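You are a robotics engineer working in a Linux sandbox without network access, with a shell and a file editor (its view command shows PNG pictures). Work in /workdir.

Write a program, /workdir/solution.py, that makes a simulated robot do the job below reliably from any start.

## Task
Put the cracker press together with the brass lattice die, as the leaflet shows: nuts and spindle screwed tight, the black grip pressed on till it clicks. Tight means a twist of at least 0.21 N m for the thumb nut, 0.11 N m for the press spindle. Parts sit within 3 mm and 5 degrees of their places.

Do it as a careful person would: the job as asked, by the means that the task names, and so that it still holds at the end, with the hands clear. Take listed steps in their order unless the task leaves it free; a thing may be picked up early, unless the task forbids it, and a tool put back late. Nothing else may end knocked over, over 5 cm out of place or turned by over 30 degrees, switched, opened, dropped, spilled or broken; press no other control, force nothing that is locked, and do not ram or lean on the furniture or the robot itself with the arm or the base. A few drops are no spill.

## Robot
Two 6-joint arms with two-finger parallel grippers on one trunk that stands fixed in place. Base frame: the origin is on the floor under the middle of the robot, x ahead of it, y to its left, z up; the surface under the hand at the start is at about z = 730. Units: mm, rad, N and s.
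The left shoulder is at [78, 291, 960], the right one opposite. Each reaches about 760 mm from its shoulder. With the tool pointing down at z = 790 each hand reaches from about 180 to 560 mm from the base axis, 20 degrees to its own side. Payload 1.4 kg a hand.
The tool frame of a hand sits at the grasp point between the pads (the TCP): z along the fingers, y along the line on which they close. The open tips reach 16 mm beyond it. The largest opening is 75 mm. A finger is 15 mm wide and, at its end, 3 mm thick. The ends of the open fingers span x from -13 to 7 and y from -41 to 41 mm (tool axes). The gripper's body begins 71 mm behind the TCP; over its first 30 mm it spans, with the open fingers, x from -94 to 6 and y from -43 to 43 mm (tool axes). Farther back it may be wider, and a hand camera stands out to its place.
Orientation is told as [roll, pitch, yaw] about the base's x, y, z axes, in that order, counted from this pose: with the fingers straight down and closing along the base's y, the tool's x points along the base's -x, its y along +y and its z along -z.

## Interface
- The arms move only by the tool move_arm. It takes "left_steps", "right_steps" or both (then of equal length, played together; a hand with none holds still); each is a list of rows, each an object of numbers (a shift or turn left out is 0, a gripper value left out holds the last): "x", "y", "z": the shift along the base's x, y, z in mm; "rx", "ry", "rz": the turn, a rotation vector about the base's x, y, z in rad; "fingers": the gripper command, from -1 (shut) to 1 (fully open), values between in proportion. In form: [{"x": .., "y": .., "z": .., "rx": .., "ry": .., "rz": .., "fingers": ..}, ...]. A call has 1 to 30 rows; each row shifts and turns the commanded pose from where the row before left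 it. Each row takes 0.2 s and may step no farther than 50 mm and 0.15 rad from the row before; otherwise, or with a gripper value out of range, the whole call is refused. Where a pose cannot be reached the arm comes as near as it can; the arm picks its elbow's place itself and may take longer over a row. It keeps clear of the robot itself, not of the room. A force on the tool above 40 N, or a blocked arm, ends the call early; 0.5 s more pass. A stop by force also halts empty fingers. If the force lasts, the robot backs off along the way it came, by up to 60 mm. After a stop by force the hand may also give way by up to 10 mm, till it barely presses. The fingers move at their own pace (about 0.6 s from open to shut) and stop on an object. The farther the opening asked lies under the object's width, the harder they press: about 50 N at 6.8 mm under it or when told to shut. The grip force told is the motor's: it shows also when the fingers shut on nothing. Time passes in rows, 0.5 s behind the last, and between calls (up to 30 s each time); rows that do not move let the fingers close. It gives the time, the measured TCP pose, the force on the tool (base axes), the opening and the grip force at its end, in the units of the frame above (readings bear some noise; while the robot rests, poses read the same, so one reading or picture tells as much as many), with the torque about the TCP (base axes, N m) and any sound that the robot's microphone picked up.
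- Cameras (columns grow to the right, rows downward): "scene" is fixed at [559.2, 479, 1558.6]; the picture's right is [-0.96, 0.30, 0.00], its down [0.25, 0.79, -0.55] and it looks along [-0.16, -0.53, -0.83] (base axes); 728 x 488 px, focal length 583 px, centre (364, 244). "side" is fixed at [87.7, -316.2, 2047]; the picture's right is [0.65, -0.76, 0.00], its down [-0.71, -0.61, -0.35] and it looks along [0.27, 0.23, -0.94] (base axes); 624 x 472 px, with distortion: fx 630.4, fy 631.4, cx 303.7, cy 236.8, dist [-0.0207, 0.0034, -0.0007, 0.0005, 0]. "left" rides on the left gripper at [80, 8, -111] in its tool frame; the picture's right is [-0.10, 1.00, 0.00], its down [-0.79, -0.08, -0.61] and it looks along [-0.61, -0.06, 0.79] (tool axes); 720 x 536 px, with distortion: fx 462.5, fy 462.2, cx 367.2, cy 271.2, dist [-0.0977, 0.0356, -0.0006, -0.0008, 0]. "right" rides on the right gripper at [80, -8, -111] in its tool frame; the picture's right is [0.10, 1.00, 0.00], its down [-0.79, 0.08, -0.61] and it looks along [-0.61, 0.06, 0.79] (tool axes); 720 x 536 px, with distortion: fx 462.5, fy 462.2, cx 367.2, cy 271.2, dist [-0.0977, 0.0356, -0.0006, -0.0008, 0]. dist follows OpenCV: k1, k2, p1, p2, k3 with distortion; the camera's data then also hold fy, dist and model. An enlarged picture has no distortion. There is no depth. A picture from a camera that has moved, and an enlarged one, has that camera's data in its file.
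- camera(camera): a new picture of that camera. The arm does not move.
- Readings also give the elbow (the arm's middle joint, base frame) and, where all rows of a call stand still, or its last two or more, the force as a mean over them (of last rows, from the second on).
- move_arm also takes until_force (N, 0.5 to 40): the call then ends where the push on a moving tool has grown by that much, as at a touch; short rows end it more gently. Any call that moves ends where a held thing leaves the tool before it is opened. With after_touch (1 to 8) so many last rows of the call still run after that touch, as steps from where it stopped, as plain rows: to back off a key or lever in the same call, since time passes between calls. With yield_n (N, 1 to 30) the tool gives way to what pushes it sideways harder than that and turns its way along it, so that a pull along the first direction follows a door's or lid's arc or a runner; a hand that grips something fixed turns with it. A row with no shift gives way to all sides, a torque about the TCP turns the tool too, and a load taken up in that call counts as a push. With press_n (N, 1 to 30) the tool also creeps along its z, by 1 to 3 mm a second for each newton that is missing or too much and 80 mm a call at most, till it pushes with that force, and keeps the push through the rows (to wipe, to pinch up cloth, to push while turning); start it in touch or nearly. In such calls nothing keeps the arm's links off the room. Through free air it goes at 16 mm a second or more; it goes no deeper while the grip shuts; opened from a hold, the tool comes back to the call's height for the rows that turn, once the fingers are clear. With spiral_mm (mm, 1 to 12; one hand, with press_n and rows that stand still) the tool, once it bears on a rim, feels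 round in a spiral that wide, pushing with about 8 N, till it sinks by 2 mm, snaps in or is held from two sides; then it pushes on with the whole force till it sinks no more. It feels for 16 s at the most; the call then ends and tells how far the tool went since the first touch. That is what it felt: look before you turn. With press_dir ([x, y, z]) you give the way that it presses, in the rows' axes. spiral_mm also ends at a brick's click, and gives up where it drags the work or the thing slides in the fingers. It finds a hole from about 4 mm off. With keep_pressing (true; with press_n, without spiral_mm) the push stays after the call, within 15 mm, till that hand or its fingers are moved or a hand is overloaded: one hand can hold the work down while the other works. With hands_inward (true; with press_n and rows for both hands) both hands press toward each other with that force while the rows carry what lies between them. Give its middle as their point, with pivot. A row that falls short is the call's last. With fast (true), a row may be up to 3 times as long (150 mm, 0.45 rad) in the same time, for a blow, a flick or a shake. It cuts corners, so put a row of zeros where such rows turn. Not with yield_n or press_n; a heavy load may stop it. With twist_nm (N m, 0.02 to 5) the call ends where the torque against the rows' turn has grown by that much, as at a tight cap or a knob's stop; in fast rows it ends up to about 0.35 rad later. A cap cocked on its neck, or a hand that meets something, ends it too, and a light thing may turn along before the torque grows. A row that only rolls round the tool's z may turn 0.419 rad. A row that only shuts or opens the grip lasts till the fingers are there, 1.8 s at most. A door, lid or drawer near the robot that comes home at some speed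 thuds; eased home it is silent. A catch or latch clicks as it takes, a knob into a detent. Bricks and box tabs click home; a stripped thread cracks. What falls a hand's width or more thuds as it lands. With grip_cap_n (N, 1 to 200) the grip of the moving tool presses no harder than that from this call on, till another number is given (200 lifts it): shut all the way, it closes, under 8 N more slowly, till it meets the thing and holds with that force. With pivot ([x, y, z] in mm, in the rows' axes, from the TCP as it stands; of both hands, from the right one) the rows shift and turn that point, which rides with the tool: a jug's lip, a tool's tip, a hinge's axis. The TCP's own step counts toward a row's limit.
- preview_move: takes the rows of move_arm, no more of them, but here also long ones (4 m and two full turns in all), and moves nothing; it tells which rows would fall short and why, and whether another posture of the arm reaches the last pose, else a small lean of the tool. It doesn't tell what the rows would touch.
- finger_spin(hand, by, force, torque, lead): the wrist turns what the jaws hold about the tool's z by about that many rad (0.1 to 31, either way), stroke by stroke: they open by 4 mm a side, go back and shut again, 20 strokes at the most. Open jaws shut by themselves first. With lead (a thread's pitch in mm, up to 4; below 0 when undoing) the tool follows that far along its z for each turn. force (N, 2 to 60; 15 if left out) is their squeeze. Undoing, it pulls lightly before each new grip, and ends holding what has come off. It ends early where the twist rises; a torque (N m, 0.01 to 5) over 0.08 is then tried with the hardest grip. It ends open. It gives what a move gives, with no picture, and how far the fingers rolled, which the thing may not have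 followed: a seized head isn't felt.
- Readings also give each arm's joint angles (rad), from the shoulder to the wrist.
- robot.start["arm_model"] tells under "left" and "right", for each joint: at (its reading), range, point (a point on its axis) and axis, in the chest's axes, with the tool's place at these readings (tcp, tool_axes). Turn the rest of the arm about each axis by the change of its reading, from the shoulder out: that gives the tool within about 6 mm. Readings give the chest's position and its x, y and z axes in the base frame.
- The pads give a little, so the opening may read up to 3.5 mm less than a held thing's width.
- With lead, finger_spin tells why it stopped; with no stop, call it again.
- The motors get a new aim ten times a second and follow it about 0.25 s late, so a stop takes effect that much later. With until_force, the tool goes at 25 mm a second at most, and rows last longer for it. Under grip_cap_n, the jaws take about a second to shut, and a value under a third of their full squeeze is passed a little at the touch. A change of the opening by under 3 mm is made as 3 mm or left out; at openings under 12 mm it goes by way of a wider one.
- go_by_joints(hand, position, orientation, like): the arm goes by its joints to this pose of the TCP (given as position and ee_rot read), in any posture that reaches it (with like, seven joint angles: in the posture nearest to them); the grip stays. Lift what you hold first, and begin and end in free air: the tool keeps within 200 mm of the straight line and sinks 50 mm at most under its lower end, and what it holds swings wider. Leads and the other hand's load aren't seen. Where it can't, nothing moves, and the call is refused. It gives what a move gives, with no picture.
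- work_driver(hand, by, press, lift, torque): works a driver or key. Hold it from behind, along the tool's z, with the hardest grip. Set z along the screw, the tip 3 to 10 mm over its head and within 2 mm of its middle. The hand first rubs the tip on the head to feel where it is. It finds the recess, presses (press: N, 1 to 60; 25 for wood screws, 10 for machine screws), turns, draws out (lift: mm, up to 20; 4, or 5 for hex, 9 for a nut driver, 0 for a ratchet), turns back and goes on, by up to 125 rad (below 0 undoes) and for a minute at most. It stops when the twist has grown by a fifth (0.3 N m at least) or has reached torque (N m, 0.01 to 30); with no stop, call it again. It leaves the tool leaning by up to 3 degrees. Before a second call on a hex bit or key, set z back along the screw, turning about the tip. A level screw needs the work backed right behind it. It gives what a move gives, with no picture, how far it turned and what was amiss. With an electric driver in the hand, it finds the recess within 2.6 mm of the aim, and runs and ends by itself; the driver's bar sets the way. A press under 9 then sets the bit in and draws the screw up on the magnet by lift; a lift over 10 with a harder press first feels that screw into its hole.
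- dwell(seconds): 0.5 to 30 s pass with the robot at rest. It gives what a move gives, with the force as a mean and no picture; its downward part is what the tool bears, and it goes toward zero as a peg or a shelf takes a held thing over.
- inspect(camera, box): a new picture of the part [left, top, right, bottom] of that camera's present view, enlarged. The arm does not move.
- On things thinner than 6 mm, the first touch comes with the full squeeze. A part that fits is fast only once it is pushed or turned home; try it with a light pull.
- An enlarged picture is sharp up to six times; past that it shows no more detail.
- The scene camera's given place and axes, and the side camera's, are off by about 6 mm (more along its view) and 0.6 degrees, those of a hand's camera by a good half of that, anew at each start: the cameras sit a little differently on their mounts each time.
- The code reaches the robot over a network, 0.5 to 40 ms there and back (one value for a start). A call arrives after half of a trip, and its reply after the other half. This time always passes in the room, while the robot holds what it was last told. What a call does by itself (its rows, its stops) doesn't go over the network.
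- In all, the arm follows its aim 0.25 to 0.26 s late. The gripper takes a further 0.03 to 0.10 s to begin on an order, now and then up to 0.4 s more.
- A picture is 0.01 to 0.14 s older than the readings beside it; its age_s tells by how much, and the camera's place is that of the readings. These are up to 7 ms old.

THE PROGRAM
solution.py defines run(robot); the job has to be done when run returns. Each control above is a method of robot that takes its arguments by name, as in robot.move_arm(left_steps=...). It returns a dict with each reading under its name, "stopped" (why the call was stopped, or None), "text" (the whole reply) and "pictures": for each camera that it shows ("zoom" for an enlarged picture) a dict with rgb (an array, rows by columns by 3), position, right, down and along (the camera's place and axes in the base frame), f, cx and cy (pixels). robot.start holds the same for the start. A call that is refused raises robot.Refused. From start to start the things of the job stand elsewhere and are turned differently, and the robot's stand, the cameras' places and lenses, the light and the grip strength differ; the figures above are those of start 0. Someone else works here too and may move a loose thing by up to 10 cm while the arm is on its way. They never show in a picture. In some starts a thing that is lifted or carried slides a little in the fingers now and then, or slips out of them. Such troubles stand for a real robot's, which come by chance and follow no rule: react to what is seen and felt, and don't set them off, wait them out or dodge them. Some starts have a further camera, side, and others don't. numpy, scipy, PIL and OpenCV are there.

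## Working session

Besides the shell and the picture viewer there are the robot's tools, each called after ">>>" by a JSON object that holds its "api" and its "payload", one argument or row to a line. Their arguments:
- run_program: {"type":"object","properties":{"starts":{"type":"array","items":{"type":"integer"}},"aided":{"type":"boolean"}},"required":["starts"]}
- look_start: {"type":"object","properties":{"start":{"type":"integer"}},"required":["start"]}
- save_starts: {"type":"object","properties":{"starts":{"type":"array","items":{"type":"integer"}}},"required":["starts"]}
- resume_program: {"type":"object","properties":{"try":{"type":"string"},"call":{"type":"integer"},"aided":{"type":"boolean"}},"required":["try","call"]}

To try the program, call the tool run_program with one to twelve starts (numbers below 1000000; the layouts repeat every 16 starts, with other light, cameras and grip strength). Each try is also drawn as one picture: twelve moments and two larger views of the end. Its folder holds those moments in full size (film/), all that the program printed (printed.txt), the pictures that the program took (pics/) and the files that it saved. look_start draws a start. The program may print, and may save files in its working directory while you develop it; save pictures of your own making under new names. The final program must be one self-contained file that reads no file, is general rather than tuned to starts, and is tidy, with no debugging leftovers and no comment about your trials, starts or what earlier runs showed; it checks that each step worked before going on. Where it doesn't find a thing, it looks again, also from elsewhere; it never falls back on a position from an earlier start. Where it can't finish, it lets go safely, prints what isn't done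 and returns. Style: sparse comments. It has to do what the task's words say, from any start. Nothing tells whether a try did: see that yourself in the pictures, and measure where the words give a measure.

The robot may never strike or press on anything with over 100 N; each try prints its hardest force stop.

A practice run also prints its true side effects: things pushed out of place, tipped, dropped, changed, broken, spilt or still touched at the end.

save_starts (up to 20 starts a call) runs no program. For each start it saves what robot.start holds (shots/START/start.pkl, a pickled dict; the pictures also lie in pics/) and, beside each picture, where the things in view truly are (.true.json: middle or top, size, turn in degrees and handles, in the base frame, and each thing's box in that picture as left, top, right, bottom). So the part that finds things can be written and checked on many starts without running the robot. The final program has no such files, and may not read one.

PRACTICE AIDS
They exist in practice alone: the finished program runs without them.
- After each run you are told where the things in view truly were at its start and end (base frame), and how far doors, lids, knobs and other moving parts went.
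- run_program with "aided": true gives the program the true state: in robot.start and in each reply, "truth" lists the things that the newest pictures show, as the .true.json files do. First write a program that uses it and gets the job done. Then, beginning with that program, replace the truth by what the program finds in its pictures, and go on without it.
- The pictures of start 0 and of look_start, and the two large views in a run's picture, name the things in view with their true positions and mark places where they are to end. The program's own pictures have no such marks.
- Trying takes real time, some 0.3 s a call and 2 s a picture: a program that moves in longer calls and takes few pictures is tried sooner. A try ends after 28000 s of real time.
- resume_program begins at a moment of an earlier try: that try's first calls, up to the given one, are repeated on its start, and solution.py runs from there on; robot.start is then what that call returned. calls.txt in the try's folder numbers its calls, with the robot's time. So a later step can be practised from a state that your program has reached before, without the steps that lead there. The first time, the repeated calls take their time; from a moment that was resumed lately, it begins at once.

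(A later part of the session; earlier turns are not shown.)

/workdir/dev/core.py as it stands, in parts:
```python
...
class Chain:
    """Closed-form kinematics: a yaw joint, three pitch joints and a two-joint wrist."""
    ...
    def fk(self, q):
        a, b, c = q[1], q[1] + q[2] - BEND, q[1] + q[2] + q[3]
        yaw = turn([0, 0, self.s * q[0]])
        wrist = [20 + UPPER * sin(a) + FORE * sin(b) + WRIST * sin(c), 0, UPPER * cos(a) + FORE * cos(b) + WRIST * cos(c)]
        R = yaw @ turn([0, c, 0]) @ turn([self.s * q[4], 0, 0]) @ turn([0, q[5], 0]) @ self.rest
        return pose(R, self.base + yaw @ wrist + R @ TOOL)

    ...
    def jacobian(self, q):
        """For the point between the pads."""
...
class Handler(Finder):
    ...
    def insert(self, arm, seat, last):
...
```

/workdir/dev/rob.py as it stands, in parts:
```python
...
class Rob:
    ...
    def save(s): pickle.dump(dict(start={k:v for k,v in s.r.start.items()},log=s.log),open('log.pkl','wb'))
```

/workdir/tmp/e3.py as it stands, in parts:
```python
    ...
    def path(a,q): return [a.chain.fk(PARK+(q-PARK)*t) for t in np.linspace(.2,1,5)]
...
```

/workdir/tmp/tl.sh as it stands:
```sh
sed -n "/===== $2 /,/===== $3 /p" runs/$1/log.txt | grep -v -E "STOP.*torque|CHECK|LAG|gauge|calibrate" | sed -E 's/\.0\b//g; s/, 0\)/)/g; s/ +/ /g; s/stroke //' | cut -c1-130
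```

```bash
cd /workdir; grep -n -E "def |^class " src/d_cell.py src/e_find.py | cut -c1-140; sed -n '/def anchor/,/def lose/p' src/e_find.py
```

```text
src/d_cell.py:12:class Cell:
src/d_cell.py:15:    def __init__(self, robot):
src/d_cell.py:21:    def things(self):
src/d_cell.py:24:    def call(self, name, **arguments):
src/d_cell.py:33:    def other(self, arm):
src/d_cell.py:36:    def around(self, T, *skip):
src/d_cell.py:42:    def body(arm):
src/d_cell.py:45:    def room(self, arm, tool, gap, load=None, skip=(), enough=25.0, alone=False):
src/d_cell.py:63:    def travel(self, arm, goal):
src/d_cell.py:65:        def room(q):
src/d_cell.py:68:        def raised(q):
src/d_cell.py:89:        def length(a, b):
src/d_cell.py:92:        def tightest(a, b):
src/d_cell.py:125:    def approach(self, arm, tool, gap):
src/d_cell.py:135:    def sight(self, thing, eye):
src/d_cell.py:140:    def face(self, arm, target, heading, tilt, distance, thing=None):
src/d_cell.py:154:    def park(self, arm):
src/d_cell.py:164:    def strain(self, arm, tool, rise, play):
src/d_cell.py:176:    def options(self, arm, tools, rise, play=0):
src/d_cell.py:180:    def easiest(self, arm, options, rise, gap, skip, bound=np.inf):
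src/d_cell.py:196:    def plan(self, thing, seat):
src/d_cell.py:215:def grasps(kind, tilt, T):
src/d_cell.py:220:def spun(kind, T, hold):
src/d_cell.py:228:def spins(n):
src/d_cell.py:232:def facing(target, heading, tilt, distance):
src/e_find.py:7:def seek_stand(view, doubt):
src/e_find.py:22:def stood(view, T):
src/e_find.py:28:def square(half, step=2.5):
src/e_find.py:33:def rest(kind, tilt, yaw=0.0, level=0.0):
src/e_find.py:40:def rests(kind, odd=False):
src/e_find.py:42:    def ways(tilt, level):
src/e_find.py:54:def likeness(kind, tints):
src/e_find.py:59:class Survey:
src/e_find.py:62:    def __init__(self, views, centre, known):
src/e_find.py:77:    def mask(view, thing):
src/e_find.py:80:    def share(self, view, thing):
src/e_find.py:85:    def best_views(self, thing, n):
src/e_find.py:86:        def merit(v):
src/e_find.py:90:    def votes(self, views, kind, T, offsets):
src/e_find.py:104:    def chart(self, kind, odd, tile):
src/e_find.py:118:    def places(self, kind, odd):
src/e_find.py:127:    def pin(self, kind, poses, reach):
src/e_find.py:143:    def polish(self, views, kind, T):
src/e_find.py:160:    def search(self, kind, refuted):
src/e_find.py:178:    def note(self, thing):
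src/e_find.py:184:def threaded_end(views, T):
src/e_find.py:201:class Finder(Cell):
src/e_find.py:207:    def missing(self):
src/e_find.py:210:    def find_stand(self):
src/e_find.py:211:        def pictures():
src/e_find.py:230:    def sighted(self, arm):
src/e_find.py:234:    def expect_stand(self, arm):
src/e_find.py:238:    def check_stand(self):
src/e_find.py:249:    def anchor(self, arm, view, *others):
src/e_find.py:255:    def peer(self, arm, target, swing, tilt, distance, thing=None):
src/e_find.py:264:    def tour(self, arm, stops):
src/e_find.py:272:    def calibrate(self, arm):
src/e_find.py:283:    def survey(self, views=()):
src/e_find.py:301:    def still_there(survey, thing):
src/e_find.py:308:    def find(self, kind):
src/e_find.py:316:    def examine(self, arm, thing):
src/e_find.py:331:    def lose(self, *things):
src/e_find.py:337:    def missed(self, view, thing):
src/e_find.py:346:    def stash(self, name, data):  # DEV
src/e_find.py:350:    def where(self, thing):  # DEV
    def anchor(self, arm, view, *others):
        """Correct the arm's errors by how the view shows the stand."""
        yoked = any(t.kind is YOKE for t in self.fixed)
        hiding = self.around(self.stand, *[t for t in self.fixed if t.kind in (FRAME, YOKE)])
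        return arm.anchor(view, YOKED if yoked else STAND, self.stand, hiding + list(others))

    def peer(self, arm, target, swing, tilt, distance, thing=None):
        """Look at a point, from a side that is swung so far from the arm's own."""
        x, y, _ = target - arm.chain.base
        self.face(arm, target, atan2(y, x) + rad(swing), rad(tilt), distance, thing)
        view = arm.look()
        view.anchored = self.anchor(arm, view)
        view.__dict__.pop("grain", None)
        return view

    def tour(self, arm, stops):
        views = []
        self.park(self.other(arm))
        for stop in stops:
            with suppress(NoWay):
                views.append(self.peer(arm, *stop))
        return views

    def calibrate(self, arm):
        for _ in range(3):
            views = self.tour(arm, [(apply(self.stand, 90 * UP), *way) for way in
                                    ((0, 20, 330), (35, 35, 300), (-35, 35, 300), (0, 50, 270), (0, 10, 270))])
            P("calibrate", arm.side, np.round([v.anchored for v in views], 2), np.degrees(arm.x[OFFSET]), arm.x[BASE])  # DEV
            good = [v for v in views if v.anchored > (0.52 if self.fixed[2:] else 0.6)]
            if len(good) >= 3:
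                return good
            arm.forget()
        raise Trouble(f"the {arm.side} hand cannot make out the stand")

    def survey(self, views=()):
        """Find all parts that are still loose, looking from more places while one is missing."""
        views, before = list(views), [Thing(t.kind.plain, t.T, t.merit) for t in self.loose if t.merit]
        for swing, spots in ((0, NEAR), (35, NEAR + FAR), (-35, NEAR + FAR)):
            for arm in self.arms:
                views += self.tour(arm, [(self.centre + (x, -arm.chain.s * y, 10), swing, 5, 310) for x, y in spots])
            survey = Survey(views, self.centre, self.fixed)
            self.loose = [t for t in before if self.still_there(survey, t)]
            for thing in self.loose:
                survey.note(thing)
            self.loose += filter(None, [survey.search(kind, self.refuted) for kind in self.missing])
            P("survey", [(t.kind.name[-6:], round(float(t.merit), 2), *self.where(t)) for t in self.loose])  # DEV
            self.stash("survey", (self.stand, self.fixed, self.loose, [v.lean() for v in views]))  # DEV
            if not self.missing:
                break
        self.stale = False

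    @staticmethod
    def still_there(survey, thing):
        if not survey.best_views(thing, 1):
            return True
        seen = survey.pin(thing.kind, [thing.T], 5)
        thing.T = seen.T
        return seen.merit > 0.8 * thing.kind.least

    def find(self, kind):
        if self.stale:
            self.survey()
        things = [t for t in self.loose if t.kind is kind]
        if not things:
            raise Trouble(f"the {kind.name} is nowhere to be seen")
        return things

    def examine(self, arm, thing):
        """Look at a loose part from close by, mend its pose and see that its neighbours are still there."""
        kind, tricky = thing.kind, thing.kind in (NUT, SPINDLE) or float(thing.T[2, 2]) < 0.99
        ways = ((35, 15), (-35, 15), (0, -5)) if tricky else ((0, 5),)
        views = self.tour(arm, [(thing.middle, swing, tilt, 250 + thing.kind.height / 2, thing) for swing, tilt in ways])
        poses = [thing.T] + [shift(*thing.middle[:2], BOARD) @ T for T in rests(kind) + rests(kind, True)] * tricky
        seen = Survey(views, self.centre, [t for t in self.things if t is not thing]).pin(kind, poses, 8)
        gone = [t for t in self.loose if t is not thing and any(self.missed(v, t) for v in views)]
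        P("examine", kind.name, round(seen.merit, 2), self.where(seen), "gone", [t.kind.name for t in gone])  # DEV
        self.stash("examine", (self.stand, self.fixed, [seen] + self.loose, [v.lean() for v in views]))  # DEV
        gone += [thing] * bool(views and seen.merit < 0.8 * kind.least)
        if gone:
            self.lose(*gone)
        thing.T, thing.examined = seen.T, True

    def lose(self, *things):
```

```bash
cd /workdir; ls runs/040_start44 | grep -v pkl; ls runs/040_start44/film; tail -12 runs/040_start44/calls.txt | cut -c1-250; grep -E "LAG|stroke" runs/040_start44/log.txt | cut -c1-150 | sed -E 's/ +/ /g' | tail -12
```

```text
calls.txt
film
film.png
log.txt
pics
printed.txt
solution.py
00_0s.png
01_27s.png
02_82s.png
03_109s.png
04_139s.png
05_203s.png
06_254s.png
07_361s.png
08_452s.png
09_557s.png
10_774s.png
11_846s.png
512 831.4 s move_arm
513 832.1 s move_arm
514 832.8 s move_arm
515 834.5 s move_arm
516 837.8 s move_arm
517 838.7 s move_arm
518 842.4 s move_arm
519 842.4 s camera
520 843.5 s move_arm
521 844.3 s move_arm
522 845.0 s move_arm
523 845.7 s move_arm
 stroke 1.3 False 28.3 28.3 14.7 0.03 [ 0.93 2.22 -2.34] 
 stroke 1.3 False 28.3 28.3 15.4 0.08 [ 0.11 3.22 -1.63] 
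 stroke 1.3 False 28.1 28.1 14.0 0.03 [-1.85 1.3 0.89] 
 stroke 1.3 False 28.3 28.3 14.6 0.06 [ 0.74 2.21 -0.94] 
 stroke 1.3 False 28.5 28.3 14.0 0.09 [-0.3 1.85 -2.91] 
 stroke 1.3 False 28.1 28.1 14.0 0.1 [-0.51 3.03 -0.8 ] 
 stroke 1.3 False 28.3 28.3 15.1 0.19 [ 1.52 1.95 -3.86] 
 stroke 1.3 False 28.1 28.1 16.0 0.04 [-0.12 3.03 -1.07] 
 stroke 1.3 False 28.5 28.3 11.1 0.08 [-0.16 3.26 -2.26] 
 stroke 1.3 False 28.1 28.1 16.7 0.09 [-0.91 3.13 -1.7 ] 
 w.stroke(angle,cap); w.arm.look(); P('ST',y,cap,*state(j))
 File "/workdir/dev/core.py", line 1771, in stroke
```

View /workdir/runs/040_start44/film.png

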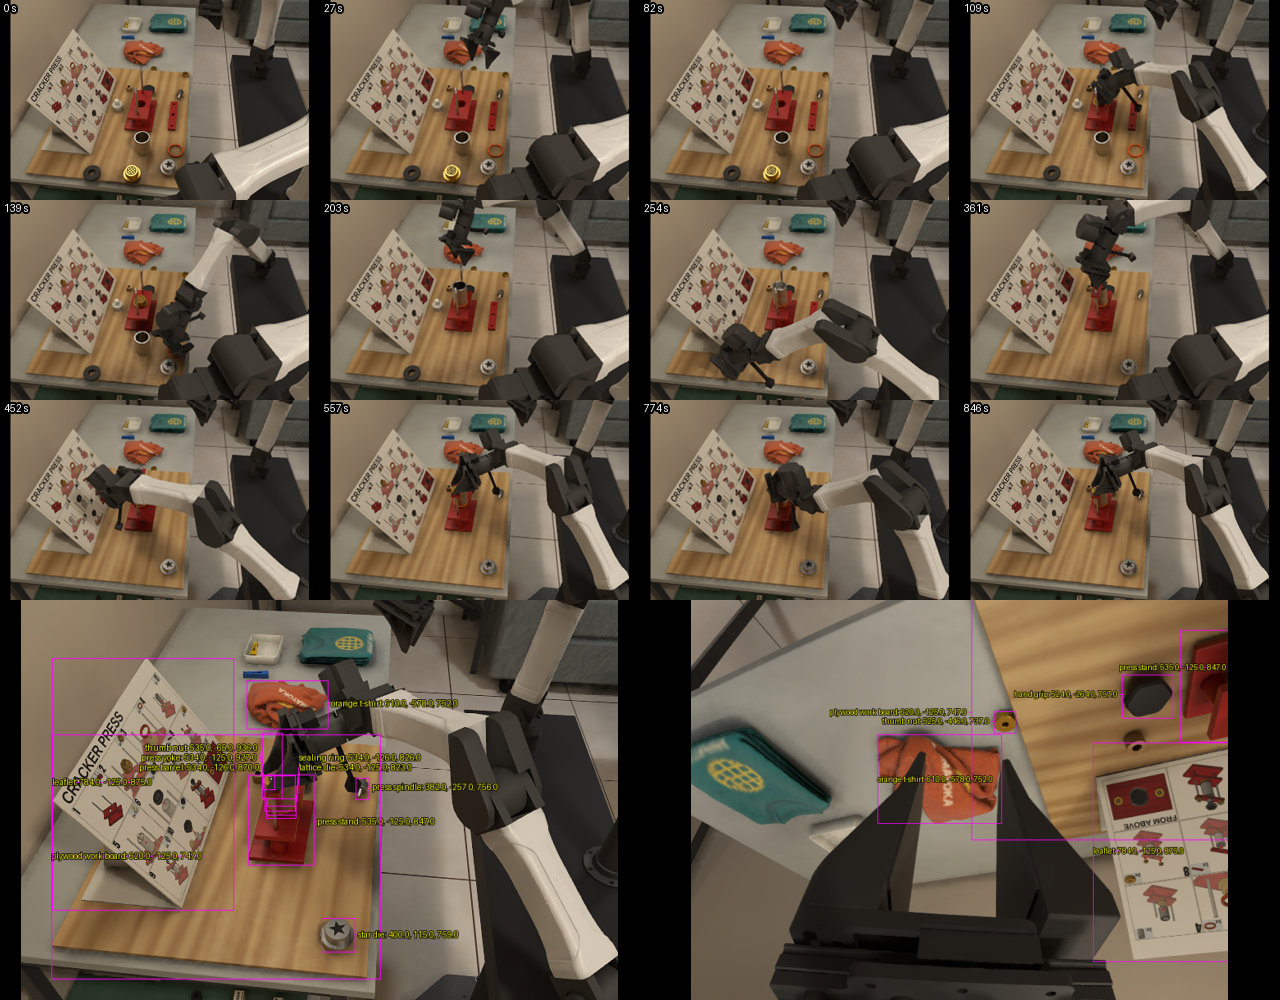

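```bash
cd /workdir; python3 -c "
from PIL import Image
im=Image.open('runs/040_start44/film/11_846s.png'); print(im.size)
w,h=im.size; s=w/728
im.crop([int(x*s) for x in (250,50,530,300)]).resize((840,750),Image.LANCZOS).point(lambda v:255*(v/255)**0.6).save('tmp/a.png')"; sed -n 40,62p src/d_cell.py; sed -n 1,11p src/d_cell.py; grep -n -A22 "^def hand_shape" src/a_geo.py
```

```text
(640, 400)

    @staticmethod
    def body(arm):
        return [Thing(HAND, arm.tool)] + [Thing(LIMB, shift(*p)) for p in arm.chain.links(arm.q)[::2]]

    def room(self, arm, tool, gap, load=None, skip=(), enough=25.0, alone=False):
        """The least distance between the arm, with its load, and anything else."""
        P = hand_cloud(round(gap))
        if load:
            P = np.vstack([P, apply(load.T, load.kind.cloud)])
        grace = np.maximum(0, 12 + 0.25 * np.minimum(P[:, 2], 0))
        P, links = tool[:3, :3] @ P.T + tool[:3, 3:], arm.chain.links(arm.chain.ik(tool)).T
        least = min(enough, (P[2] + grace).min() - BOARD)
        low = P[:2, P[2] < BOARD].T - self.centre[:2]
        least = np.max([BOARD_EDGES[0] - low, low - BOARD_EDGES[1]], axis=(0, 2), initial=-1e3).min(initial=least)
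        for t in [TRUNK, *self.things, *([] if alone else self.body(self.other(arm)))]:
            if t not in skip:
                margin = 35 * (t.kind in (HAND, LIMB))
                least = min(least, t.clearance(P, max(least, 0) + margin) - margin)
                if t.kind.height > 100 or margin:
                    least = min(least, t.clearance(links, max(least, 0) + margin + 42) - margin - 42)
        return least

# ---------------------------------------------------------------- the work place

TABLE, BOARD = 730.0, 742.0
BOARD_EDGES = np.array([[-190, -305], [360, 305]])
HAND = Kind("hand", hand_shape(75) + [slab(90, 35, -260, -95, x=-10)])
LIMB = Kind("limb", [disc(40, -40, 40)])
TRUNK = Thing(Kind("trunk", [disc(140, 740, 1140)]), np.eye(4))
CAMERA = np.array([80.0, 0.0, -110.0])
PARK = np.array([-0.45, -0.1, 1.75, 1.2, pi / 2, 0.0])


227:def hand_shape(gap):
228-    tip = [(x, y, z) for z, t, xs in ((16, 3.3, (5, -4)), (11, 4, (7, -9)), (-5, 6.7, (7, -24))) for x in xs for y in (0, t)]
229-    mid = [(x, y, z) for z, t, xs in ((-5, 6.7, (7, -24)), (-42, 20.5, (7, -59))) for x in xs for y in (0, t)]
230-    root = [(x, y, z) for z, t, xs in ((-42, 20.5, (7, -59)), (-55, 25, (7, -94)), (-68, 25, (7, -94))) for x in xs
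231-            for y in (0, t if x > -70 else 16)]
232-    fingers = [Solid([(x, s * (gap / 2 + y), z) for x, y, z in piece]) for piece in (tip, mid, root) for s in (1, -1)]
233-    return fingers + [slab(50, 43, -88, -60, x=-44), disc(30, -180, -88, x=-44)]
234-
235-
236-@lru_cache(maxsize=None)
237-def hand_cloud(gap):
238-    solids = hand_shape(gap) + [slab(16, 24, -130, -96, x=82), slab(35, 12, -125, -105, x=35), slab(60, 32, -215, -130, x=-72)]
239-    return np.vstack([s.skin(4 if s.z[1] > -50 else 7 if s.z[1] > -90 else 10) for s in solids])
240-
241-
242-# ---------------------------------------------------------------- pictures
243-
244-
245-class View:
246-    def __init__(self, picture, T=None):
247-        self.rgb = picture["rgb"]
248-        self.h, self.w = self.rgb.shape[:2]
249-        axes = np.array([picture[k] for k in ("right", "down", "along")]).T
```

View /workdir/tmp/a.png

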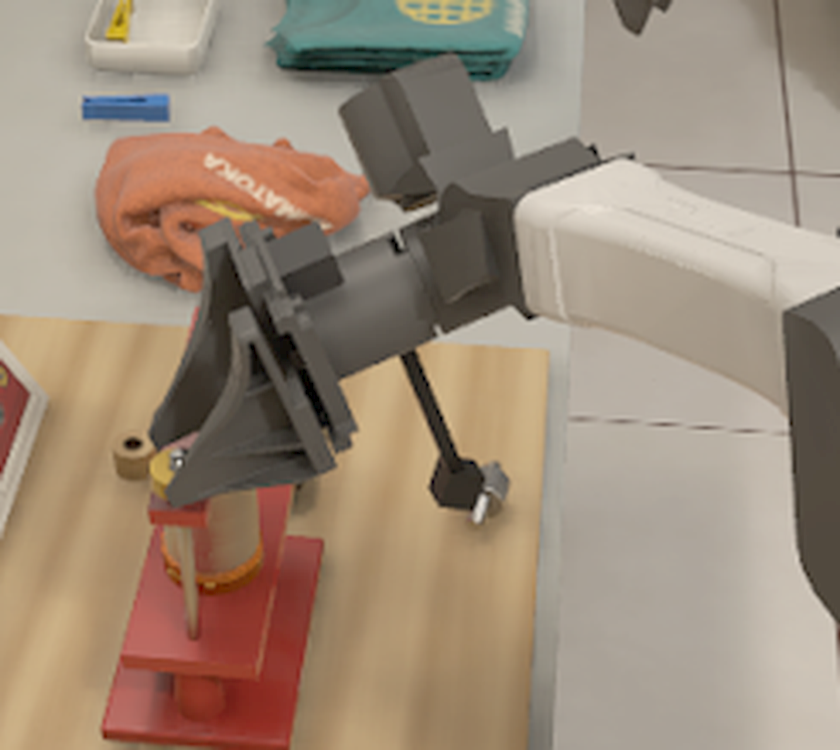

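```bash
cd /workdir; grep -h -E "OFF" runs/039_*/log.txt runs/038_*/log.txt | sed -E 's/ +/ /g' | cut -c1-200; cat > tmp/t38.py <<'E'
import sys; sys.path.insert(0,'/workdir/dev')
from core import *
np.set_printoptions(precision=3,suppress=True,linewidth=200)
c=Chain('left',[0,0,960])
for q,t in (([0.92,0.94,0.91,0.54,2.76,0.85],[-0.01,-0.03,0.03,-0.03,0,-0.03]),([0.82,0.97,0.85,0.75,2.78,0.97],[0,-0.02,0,0.02,0.01,0.03])):
    J=c.jacobian(np.array(q)); W=np.diag([1,1,1,200,200,200]); u,s,v=np.linalg.svd(W@J); print(s,v[-1],J@t, c.fk(np.array(q))[:3,2])
E
python3 tmp/t38.py; sed -n 585,598p runs/039_start39/calls.txt
```

```text
OFF 0 [ 1.22 -0.8 6.39 -0.45 -1.2 0.59] [ 0.01 -2.11 1.93 -0.32 0.03 0.24] [-0. -0.01 0.01 -0. 0.01 0.01] [0.92 0.96 0.82 1.21 2.83 1.36] [-0.3 2.6 0.6]
OFF 1.0 [-24.45 23.18 -4.2 2.47 2.52 7.13] [-24.09 20.82 -4.12 1.83 2.7 7.38] [ 0. -0. 0.01 -0.02 0. 0.01] [ 0.25 -0.02 2.53 -0.6 1. -0.03] [-6.7 -0.1 1.9]
OFF 0 [ 1.92 -2.8 5.36 -0.71 -0.73 0.1 ] [ 3.14 -0.35 -2.57 0.61 0.62 0.22] [ 0.01 -0.03 0.03 -0.03 0. 0. ] [0.86 0.84 0.89 1.04 2.51 1.13] [-0.8 0.8 -0.8]
OFF 0 [ 2.47 -2.73 6.42 -1.05 -0.98 0.32] [ 3.06 -0.88 -1.48 0.3 0.36 0.35] [ 0. -0.03 0.03 -0.03 0. 0. ] [0.87 0.85 0.86 1.08 2.51 1.18] [ 1.8 -2.3 0.3]
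OFF 0 [ 2.76 -3.26 5.17 -1.01 -0.59 0.27] [ 4.07 -0.6 -1.67 0.47 0.2 0.66] [ 0. -0.03 0.03 -0.03 -0.01 -0. ] [0.86 0.86 0.85 1.09 2.51 1.18] [-4.1 7. -3.1]
OFF 0 [ 2.78 -2.02 7.15 -1.13 -0.95 0.36] [ 3.41 0.02 -0.35 0.39 0.23 0.41] [ 0. -0.03 0.03 -0.03 -0. 0. ] [0.86 0.84 0.86 1.08 2.51 1.18] [ 0. 0.8 -0.8]
OFF 0 [ 2.78 -2.01 7.04 -1.17 -0.84 0.15] [ 3.44 -0.27 0.11 0.28 -0.03 0.41] [ 0. -0.03 0.03 -0.03 -0.01 -0. ] [0.86 0.84 0.87 1.07 2.51 1.17] [-2.2 3.5 -1.3]
OFF 0 [ 2.97 -2.41 5.76 -0.82 -0.64 0.16] [ 2.92 -1.88 -1.57 0.29 0.28 0.38] [ 0. -0.03 0.03 -0.03 -0. -0.01] [0.86 0.85 0.86 1.08 2.51 1.17] [ 1.2 -3.3 0.2]
OFF 0 [ 0.03 -1.03 7.19 -0.33 -0.31 -0.04] [ 1.42 1.22 -0.14 0.5 0.14 0.83] [ 0. -0.03 0.03 -0.03 -0.01 -0.02] [0.93 0.91 0.73 1.13 2.52 1.21] [-2.6 4.3 -1.6]
OFF 0 [ 0.7 -2.54 8.79 -0.67 -0.56 0.14] [2.2 0.43 1.67 0.62 0.06 0.73] [ 0. -0.03 0.03 -0.03 -0.01 -0.01] [0.93 0.92 0.71 1.14 2.52 1.21] [-1.6 3. -1.6]
OFF 0 [ 1.27 -0.73 6.69 -0.54 -0.64 0.2 ] [ 1.65 0.65 1.11 0.43 -0.17 0.71] [ 0. -0.03 0.03 -0.03 -0.01 -0.01] [0.93 0.91 0.74 1.12 2.53 1.21] [-1.1 2. -0.6]
OFF 0 [ 1.32 1.42 8.79 -0.12 -0.5 0.09] [0.77 0.72 1.08 0.26 0.02 0.76] [-0. -0.03 0.03 -0.03 -0. -0.02] [0.93 0.9 0.74 1.12 2.53 1.2 ] [ 5.7 -10.2 2.3]
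OFF 0 [ 1.23 -1.85 7.51 -0.93 -0.51 0.13] [ 3.33 -1.35 -2.74 0.24 0.69 -0.36] [ 0. -0.02 0. 0.02 0.01 0.03] [0.82 0.97 0.85 0.75 2.78 0.97] [-0.4 -1.2 -0.5]
OFF 1.0 [ 6.86 9.81 -2.81 0.09 -0.5 1.85] [ 6.22 7.87 -4.1 0.14 -0.31 1.89] [-0. -0. 0. -0. -0. -0.] [ 0.59 0.53 1.83 -0.42 1.73 0.09] [ 2.4 0.7 -1.4]
OFF 0 [-3. -0.05 -5.88 0.14 0.9 -0.1 ] [-2.14 -1.1 -1.09 0.25 -0.45 -0.35] [ 0. 0.03 -0.03 0.03 -0. -0. ] [ 0.24 0.79 1.01 1.09 0.57 -1.17] [-0.2 0.5 -0.1]
OFF 0 [-3.52 -1.26 -5.58 -0.06 0.78 -0. ] [-2.62 -2.27 0.65 0.09 -0.75 -0.25] [ 0. 0.03 -0.03 0.03 -0. -0. ] [ 0.24 0.79 1.02 1.09 0.58 -1.18] [-2.8 -0.5 -0.9]
OFF 0 [ 2.45 1.11 6.44 0.22 -0.73 0.06] [ 5.01 -0.56 0.66 -0.21 0.34 0.01] [ 0. -0.03 0.03 -0.03 -0. 0.01] [ 0.18 0.68 1.3 1.03 0.33 -1.53] [-3.3 -0.7 -1. ]
OFF 1.0 [ -5.76 -10.72 -2.56 -0.71 0.65 -2.24] [ -6.1 -12.35 -3.67 -0.7 0.85 -2.17] [-0. -0. 0. -0. -0. -0.] [ 0.66 0.27 2.2 -0.58 1.85 0.1 ] [ 0.1 -2.9 -0.7]
[756.232 657.626 289.349 161.215 109.292  26.028] [-0.007 -0.267  0.615 -0.677 -0.028 -0.303] [ 2.982  6.212  9.185  0.003 -0.007  0.002] [ 0.892  0.36  -0.272]
[731.152 637.967 297.553 162.458 110.158  23.033] [ 0.007  0.293 -0.635  0.653  0.021  0.289] [-1.175  2.3   10.705 -0.019 -0.021  0.014] [ 0.814  0.498 -0.298]
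585 1019.1 s move_arm
586 1019.8 s move_arm
587 1020.5 s move_arm
588 1021.3 s move_arm
589 1022.7 s move_arm
590 1029.1 s move_arm
591 1030.0 s move_arm
592 1034.0 s move_arm
593 1034.1 s camera
594 1035.5 s move_arm
595 1036.4 s move_arm
596 1037.1 s move_arm
597 1037.9 s move_arm
598 1039.4 s move_arm
```

```bash
cd /workdir; sed -n 632,646p runs/039_start44/calls.txt | tr '\n' ';'; echo; grep -n -B8 -m1 "SHORT" runs/039_start44/log.txt | sed -E 's/ +/ /g' | cut -c1-200; grep -h SHORT runs/039_*/log.txt | cut -c1-140 | sort | uniq -c
```

```text
632 1114.5 s move_arm;633 1115.2 s move_arm;634 1115.9 s move_arm;635 1116.6 s move_arm;636 1117.5 s move_arm;637 1118.6 s move_arm;638 1119.5 s move_arm;639 1120.7 s move_arm;640 1121.8 s move_arm;641 1122.5 s move_arm;642 1123.4 s move_arm;643 1126.9 s move_arm;644 1128.2 s move_arm;645 1128.9 s go_by_joints;646 1130.4 s move_arm;
244- gauge thumb nut 0.76 0.71 [ 0.07 -0.37 -0.2 ] count 0.0 [('yoke', 925.0, 1), (937.0, 27.0, 0), (939.0, 154.0, 0)]
245- STOP 623 move_arm stopped in row 4 (left hand): the torque grew by the amount asked; the commanded pose is now the measured one
246- stroke 0.03 True 28.1 28.1 56.1 0.18 [ 0.56 1.01 -1.64] [(937.0, 24.0, 0), (939.0, 154.0, 0)]
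247- stroke 1.0 False 27.7 28.9 55.3 0.3 [ 2.35 1.24 -3.12] 
248- gauge thumb nut 0.67 0.63 [-0.08 -0.04 -0.51] count 0.0 [('yoke', 925.0, 1), (937.0, -13.0, 0), (939.0, 155.0, 0)]
249- STOP 637 move_arm stopped in row 3 (left hand): the torque grew by the amount asked; the commanded pose is now the measured one
250- stroke 0.0 True 27.7 27.7 56.4 0.08 [ 0.81 1.14 -1.31] [(937.0, -13.0, 0), (939.0, 155.0, 0)]
251- stroke 1.0 False 27.7 28.9 55.5 0.67 [ 3.77 0.47 -0.9 ] 
252:SHORT ["row 1 (row 1: the arm can't take that pose from this posture; short by 0.0 mm and 0.052 rad)"]
      2 SHORT ["row 1 (row 1: the arm can't take that pose from this posture; short by 0.0 mm and 0.052 rad)"]
      1 SHORT ["row 1 (row 1: the arm can't take that pose from this posture; short by 0.0 mm and 0.07 rad)"]
```

```bash
cd /workdir; for s in 39 44 36 40; do bash tmp/tl.sh 039_start$s 18 19 | sed -E 's/\(93., [-0-9, ]+\), \(93., [-0-9, ]+\), //' | cut -c1-90; done; sed -n '/def sighted/,/def anchor/p' src/e_find.py; grep -n -A32 "^def locate" src/a_geo.py; sed -n 125,134p src/d_cell.py
```

```text
===== 18 tighten the spindle
sweep right 2.1 57.00000000000001
 1.35 False 27.2 27.2 29.2 0.06 [-1.15 0.91 -2.77] [('sp', 938, -93)]
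 0.61 True 27.2 27.2 30 -0.14 [-2.3 -1.12 -5.02] [('sp', 938, -129)]
 1 False 27.2 27.2 30.1 0.25 [-0.96 1.17 0.36] 
 0.51 True 26.9 27.2 30.8 -0.08 [-1.03 1.74 5.3 ] [('sp', 938, -141)]
 1 False 27.2 27.5 31 0.36 [ 0.33 2.5 -1.13] 
 0 True 27.2 27.2 30.4 0.04 [-0.85 0.84 -1.9 ] [('sp', 938, -141)]
tightened spindle 4.5 3 0.32 []
===== 19 put the grip on
===== 18 tighten the spindle
sweep right 2.1 57.00000000000001
 0 True 27.2 27.2 26.4 -0.02 [0.7 1.02 0.89] [('sp', 938, -145)]
 1 False 27.4 27.2 27.8 0.2 [ 1.49 1.16 -1.04] 
 0 True 27.2 27.2 27.3 -0.01 [0.81 0.52 0.71] [('sp', 938, -145)]
 1 False 27.4 27.2 25.3 0.11 [ 0.89 1.56 -1.62] 
 1.24 True 27.4 27.2 25.5 -0.02 [ 1.23 0.41 -0.23] [('sp', 938, -145)]
 1 False 27.4 27.4 26 0.2 [ 1.18 1.26 -2.06] 
 0 True 27.2 27.2 25.6 -0.06 [ 1.5 0.44 -0.9 ] [('sp', 938, -145)]
 1 False 27.4 27.2 25.9 0.1 [ 1.67 0.83 -0.74] 
 0 True 27.4 27.4 25.8 0.05 [ 0.59 1.5 -1.21] [('sp', 938, -145)]
tightened spindle 5.2 3 0.39 []
===== 19 put the grip on
===== 18 tighten the spindle
sweep left 2.1 57.00000000000001
 0 True 26.9 26.9 30.1 -0.1 [-0.74 0.45 0.89] [('sp', 938, 129)]
 1 False 26.9 27.3 30.8 0.23 [ 2.69 -0.47 -0.93] 
 0 True 27.3 27.3 30.8 -0.09 [ 0.16 0.51 -0.27] [('sp', 938, 129)]
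 1 False 27.3 27.3 31.2 0.3 [ 1.33 -0.06 -3.18] 
 0.76 True 26.9 26.9 30.9 -0.12 [-0.34 1.05 2.2 ] [('sp', 938, 130)]
 1 False 27.3 26.9 29.6 0.25 [ 5.05 -1.95 1.32] 
 0.01 True 27.3 26.9 30.5 0.11 [ 0.72 1.52 -0.92] [('sp', 938, 129)]
 1 False 27.3 27.3 30.4 0.23 [ 1.81 0.17 -2.5 ] 
 0.02 True 27.3 27.3 30.7 -0.19 [ 0.37 1.59 -2.47] [('sp', 938, 129)]
tightened spindle 4.8 3 1.01 []
===== 19 put the grip on
===== 18 tighten the spindle
sweep left 2.1 57.00000000000001
 1.35 False 27.4 27.4 28.5 0.14 [ 2.02 -0.73 -5.88] [('sp', 939, 144)]
 1.35 False 27.4 27.4 28.1 0.06 [ 2.82 -1.22 -3.42] [('sp', 939, 66)]
 0.15 True 29.9 29.5 26 -0.03 [ 1.03 -0.47 -3.25] [('sp', 939, 66)]
 1 False 27.4 27.4 25.7 0.06 [ 1.18 0.57 -4.07] 
 1.35 False 27.4 27.4 27.1 0.09 [ 1.52 0.17 -4.41] [('sp', 939, -70)]
 1.3 True 27.4 27 28.8 -0.16 [ 1.45 -1.46 -5.56] [('sp', 938, -146)]
 1 False 27.4 27 26.7 0.19 [ 2.99 -0.22 -2.6 ] 
 1.35 False 27.4 27 26.7 0.13 [ 1.74 -0.29 0.39] [('sp', 938, -153)]
 0 True 27.4 27.4 28.4 -0.14 [ 2.1 -1.27 -1.25] [('sp', 938, -153)]
 1 False 27.4 27.4 26.5 0.19 [ 2.21 -0.38 -2.16] 
 0.01 True 27.4 27.4 27.9 0.1 [ 0.61 -2.3 -1.44] [('sp', 938, -153)]
 1 False 27.4 27.4 26.1 0.27 [-3.02 2.28 -4.46] 
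 0.31 True 27.4 27.4 27.1 -0.16 [ 0.68 -0.63 -2.34] [('sp', 938, -153)]
tightened spindle 10.9 3 0 []
===== 19 put the grip on
    def sighted(self, arm):
        stops = [(apply(self.stand, 110 * UP), swing, 35, 300) for swing in (0, 35, -35)]
        return any(view.anchored > 0.52 for stop in stops for view in self.tour(arm, [stop]))

    def expect_stand(self, arm):
        if not self.sighted(arm):
            raise Trouble("the stand is not where it was")

    def check_stand(self):
        """Take new bearings if a hand does not see the stand where it should."""
        if not all(map(self.sighted, self.arms)):
            was, self.stand = self.stand, self.find_stand()
            for thing in self.fixed:
                if thing.kind is not LEAFLET:
                    thing.T = self.stand @ inv(was) @ thing.T
            for arm in self.arms:
                arm.forget()
                self.calibrate(arm)

    def anchor(self, arm, view, *others):
402:def locate(view, shape, T, cov, others=(), tries=4):
403-    """Like fit, but searches all poses that the covariance allows."""
404-    X, uv, normal = visible_edges(view, shape, T, others)
405-    if len(X) < 12:
406-        return T, 0.0, cov
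407-    X, uv, normal = (a[::len(X) // 160 + 1] for a in (X, uv, normal))
408-    J, root = pixel_jacobian(view, X, T[:3, 3]), np.linalg.cholesky(cov)
409-    _, sizes, axes = np.linalg.svd((J @ root).reshape(-1, 6) / np.sqrt(len(X)), full_matrices=False)
410-    step = 2.5
411-    while np.prod(2 * np.floor(3 * sizes / step) + 1) > 12000:
412-        step *= 1.15
413-    steps = [np.arange(-n, n + 1) * step for n in np.floor(3 * sizes / step)]
414-    grid = np.stack(np.meshgrid(*steps), -1).reshape(-1, 6)
415-    grid = grid[norm(grid / sizes, axis=1) < 3.4]
416-    moves = (grid / sizes) @ axes @ root.T
417-    field = sample(cv2.GaussianBlur(view.grain, (0, 0), 0.55 * step), uv + np.einsum("nij,mj->mni", J, moves))
418-    merit = np.einsum("mni,ni->m", field, doubled(normal)) * np.exp(-0.02 * ((grid / sizes) ** 2).sum(1))
419-    sigmas = [*np.geomspace(step, 1, int(3.5 * np.log(step)) + 2), 1]
420-    found, least = [], 0.7 * merit.max()
421-    while len(found) < tries and merit.max() >= least and np.isfinite(merit.max()) or not found:
422-        i = merit.argmax()
423-        found.append(fit([view], shape, nudge(T, moves[i]), cov, sigmas, others, T))
424-        merit[norm(grid - grid[i], axis=1) < 1.8 * step] = -np.inf
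425-    return max(found, key=lambda f: f[1] - 0.003 * diff(f[0], T) @ np.linalg.solve(cov, diff(f[0], T)))
426-
427-
428-def doubled(normal):
429-    return np.stack([normal[..., 0] ** 2 - normal[..., 1] ** 2, 2 * normal[..., 0] * normal[..., 1]], -1)
    def approach(self, arm, tool, gap):
        """Go to a pose and have the empty fingers so far open there."""
        self.park(self.other(arm))
        early = self.room(arm, arm.tool, gap) > 8
        if early:
            arm.fingers(gap)
        self.travel(arm, arm.joints_near(tool))
        if not early:
            arm.fingers(gap)
```

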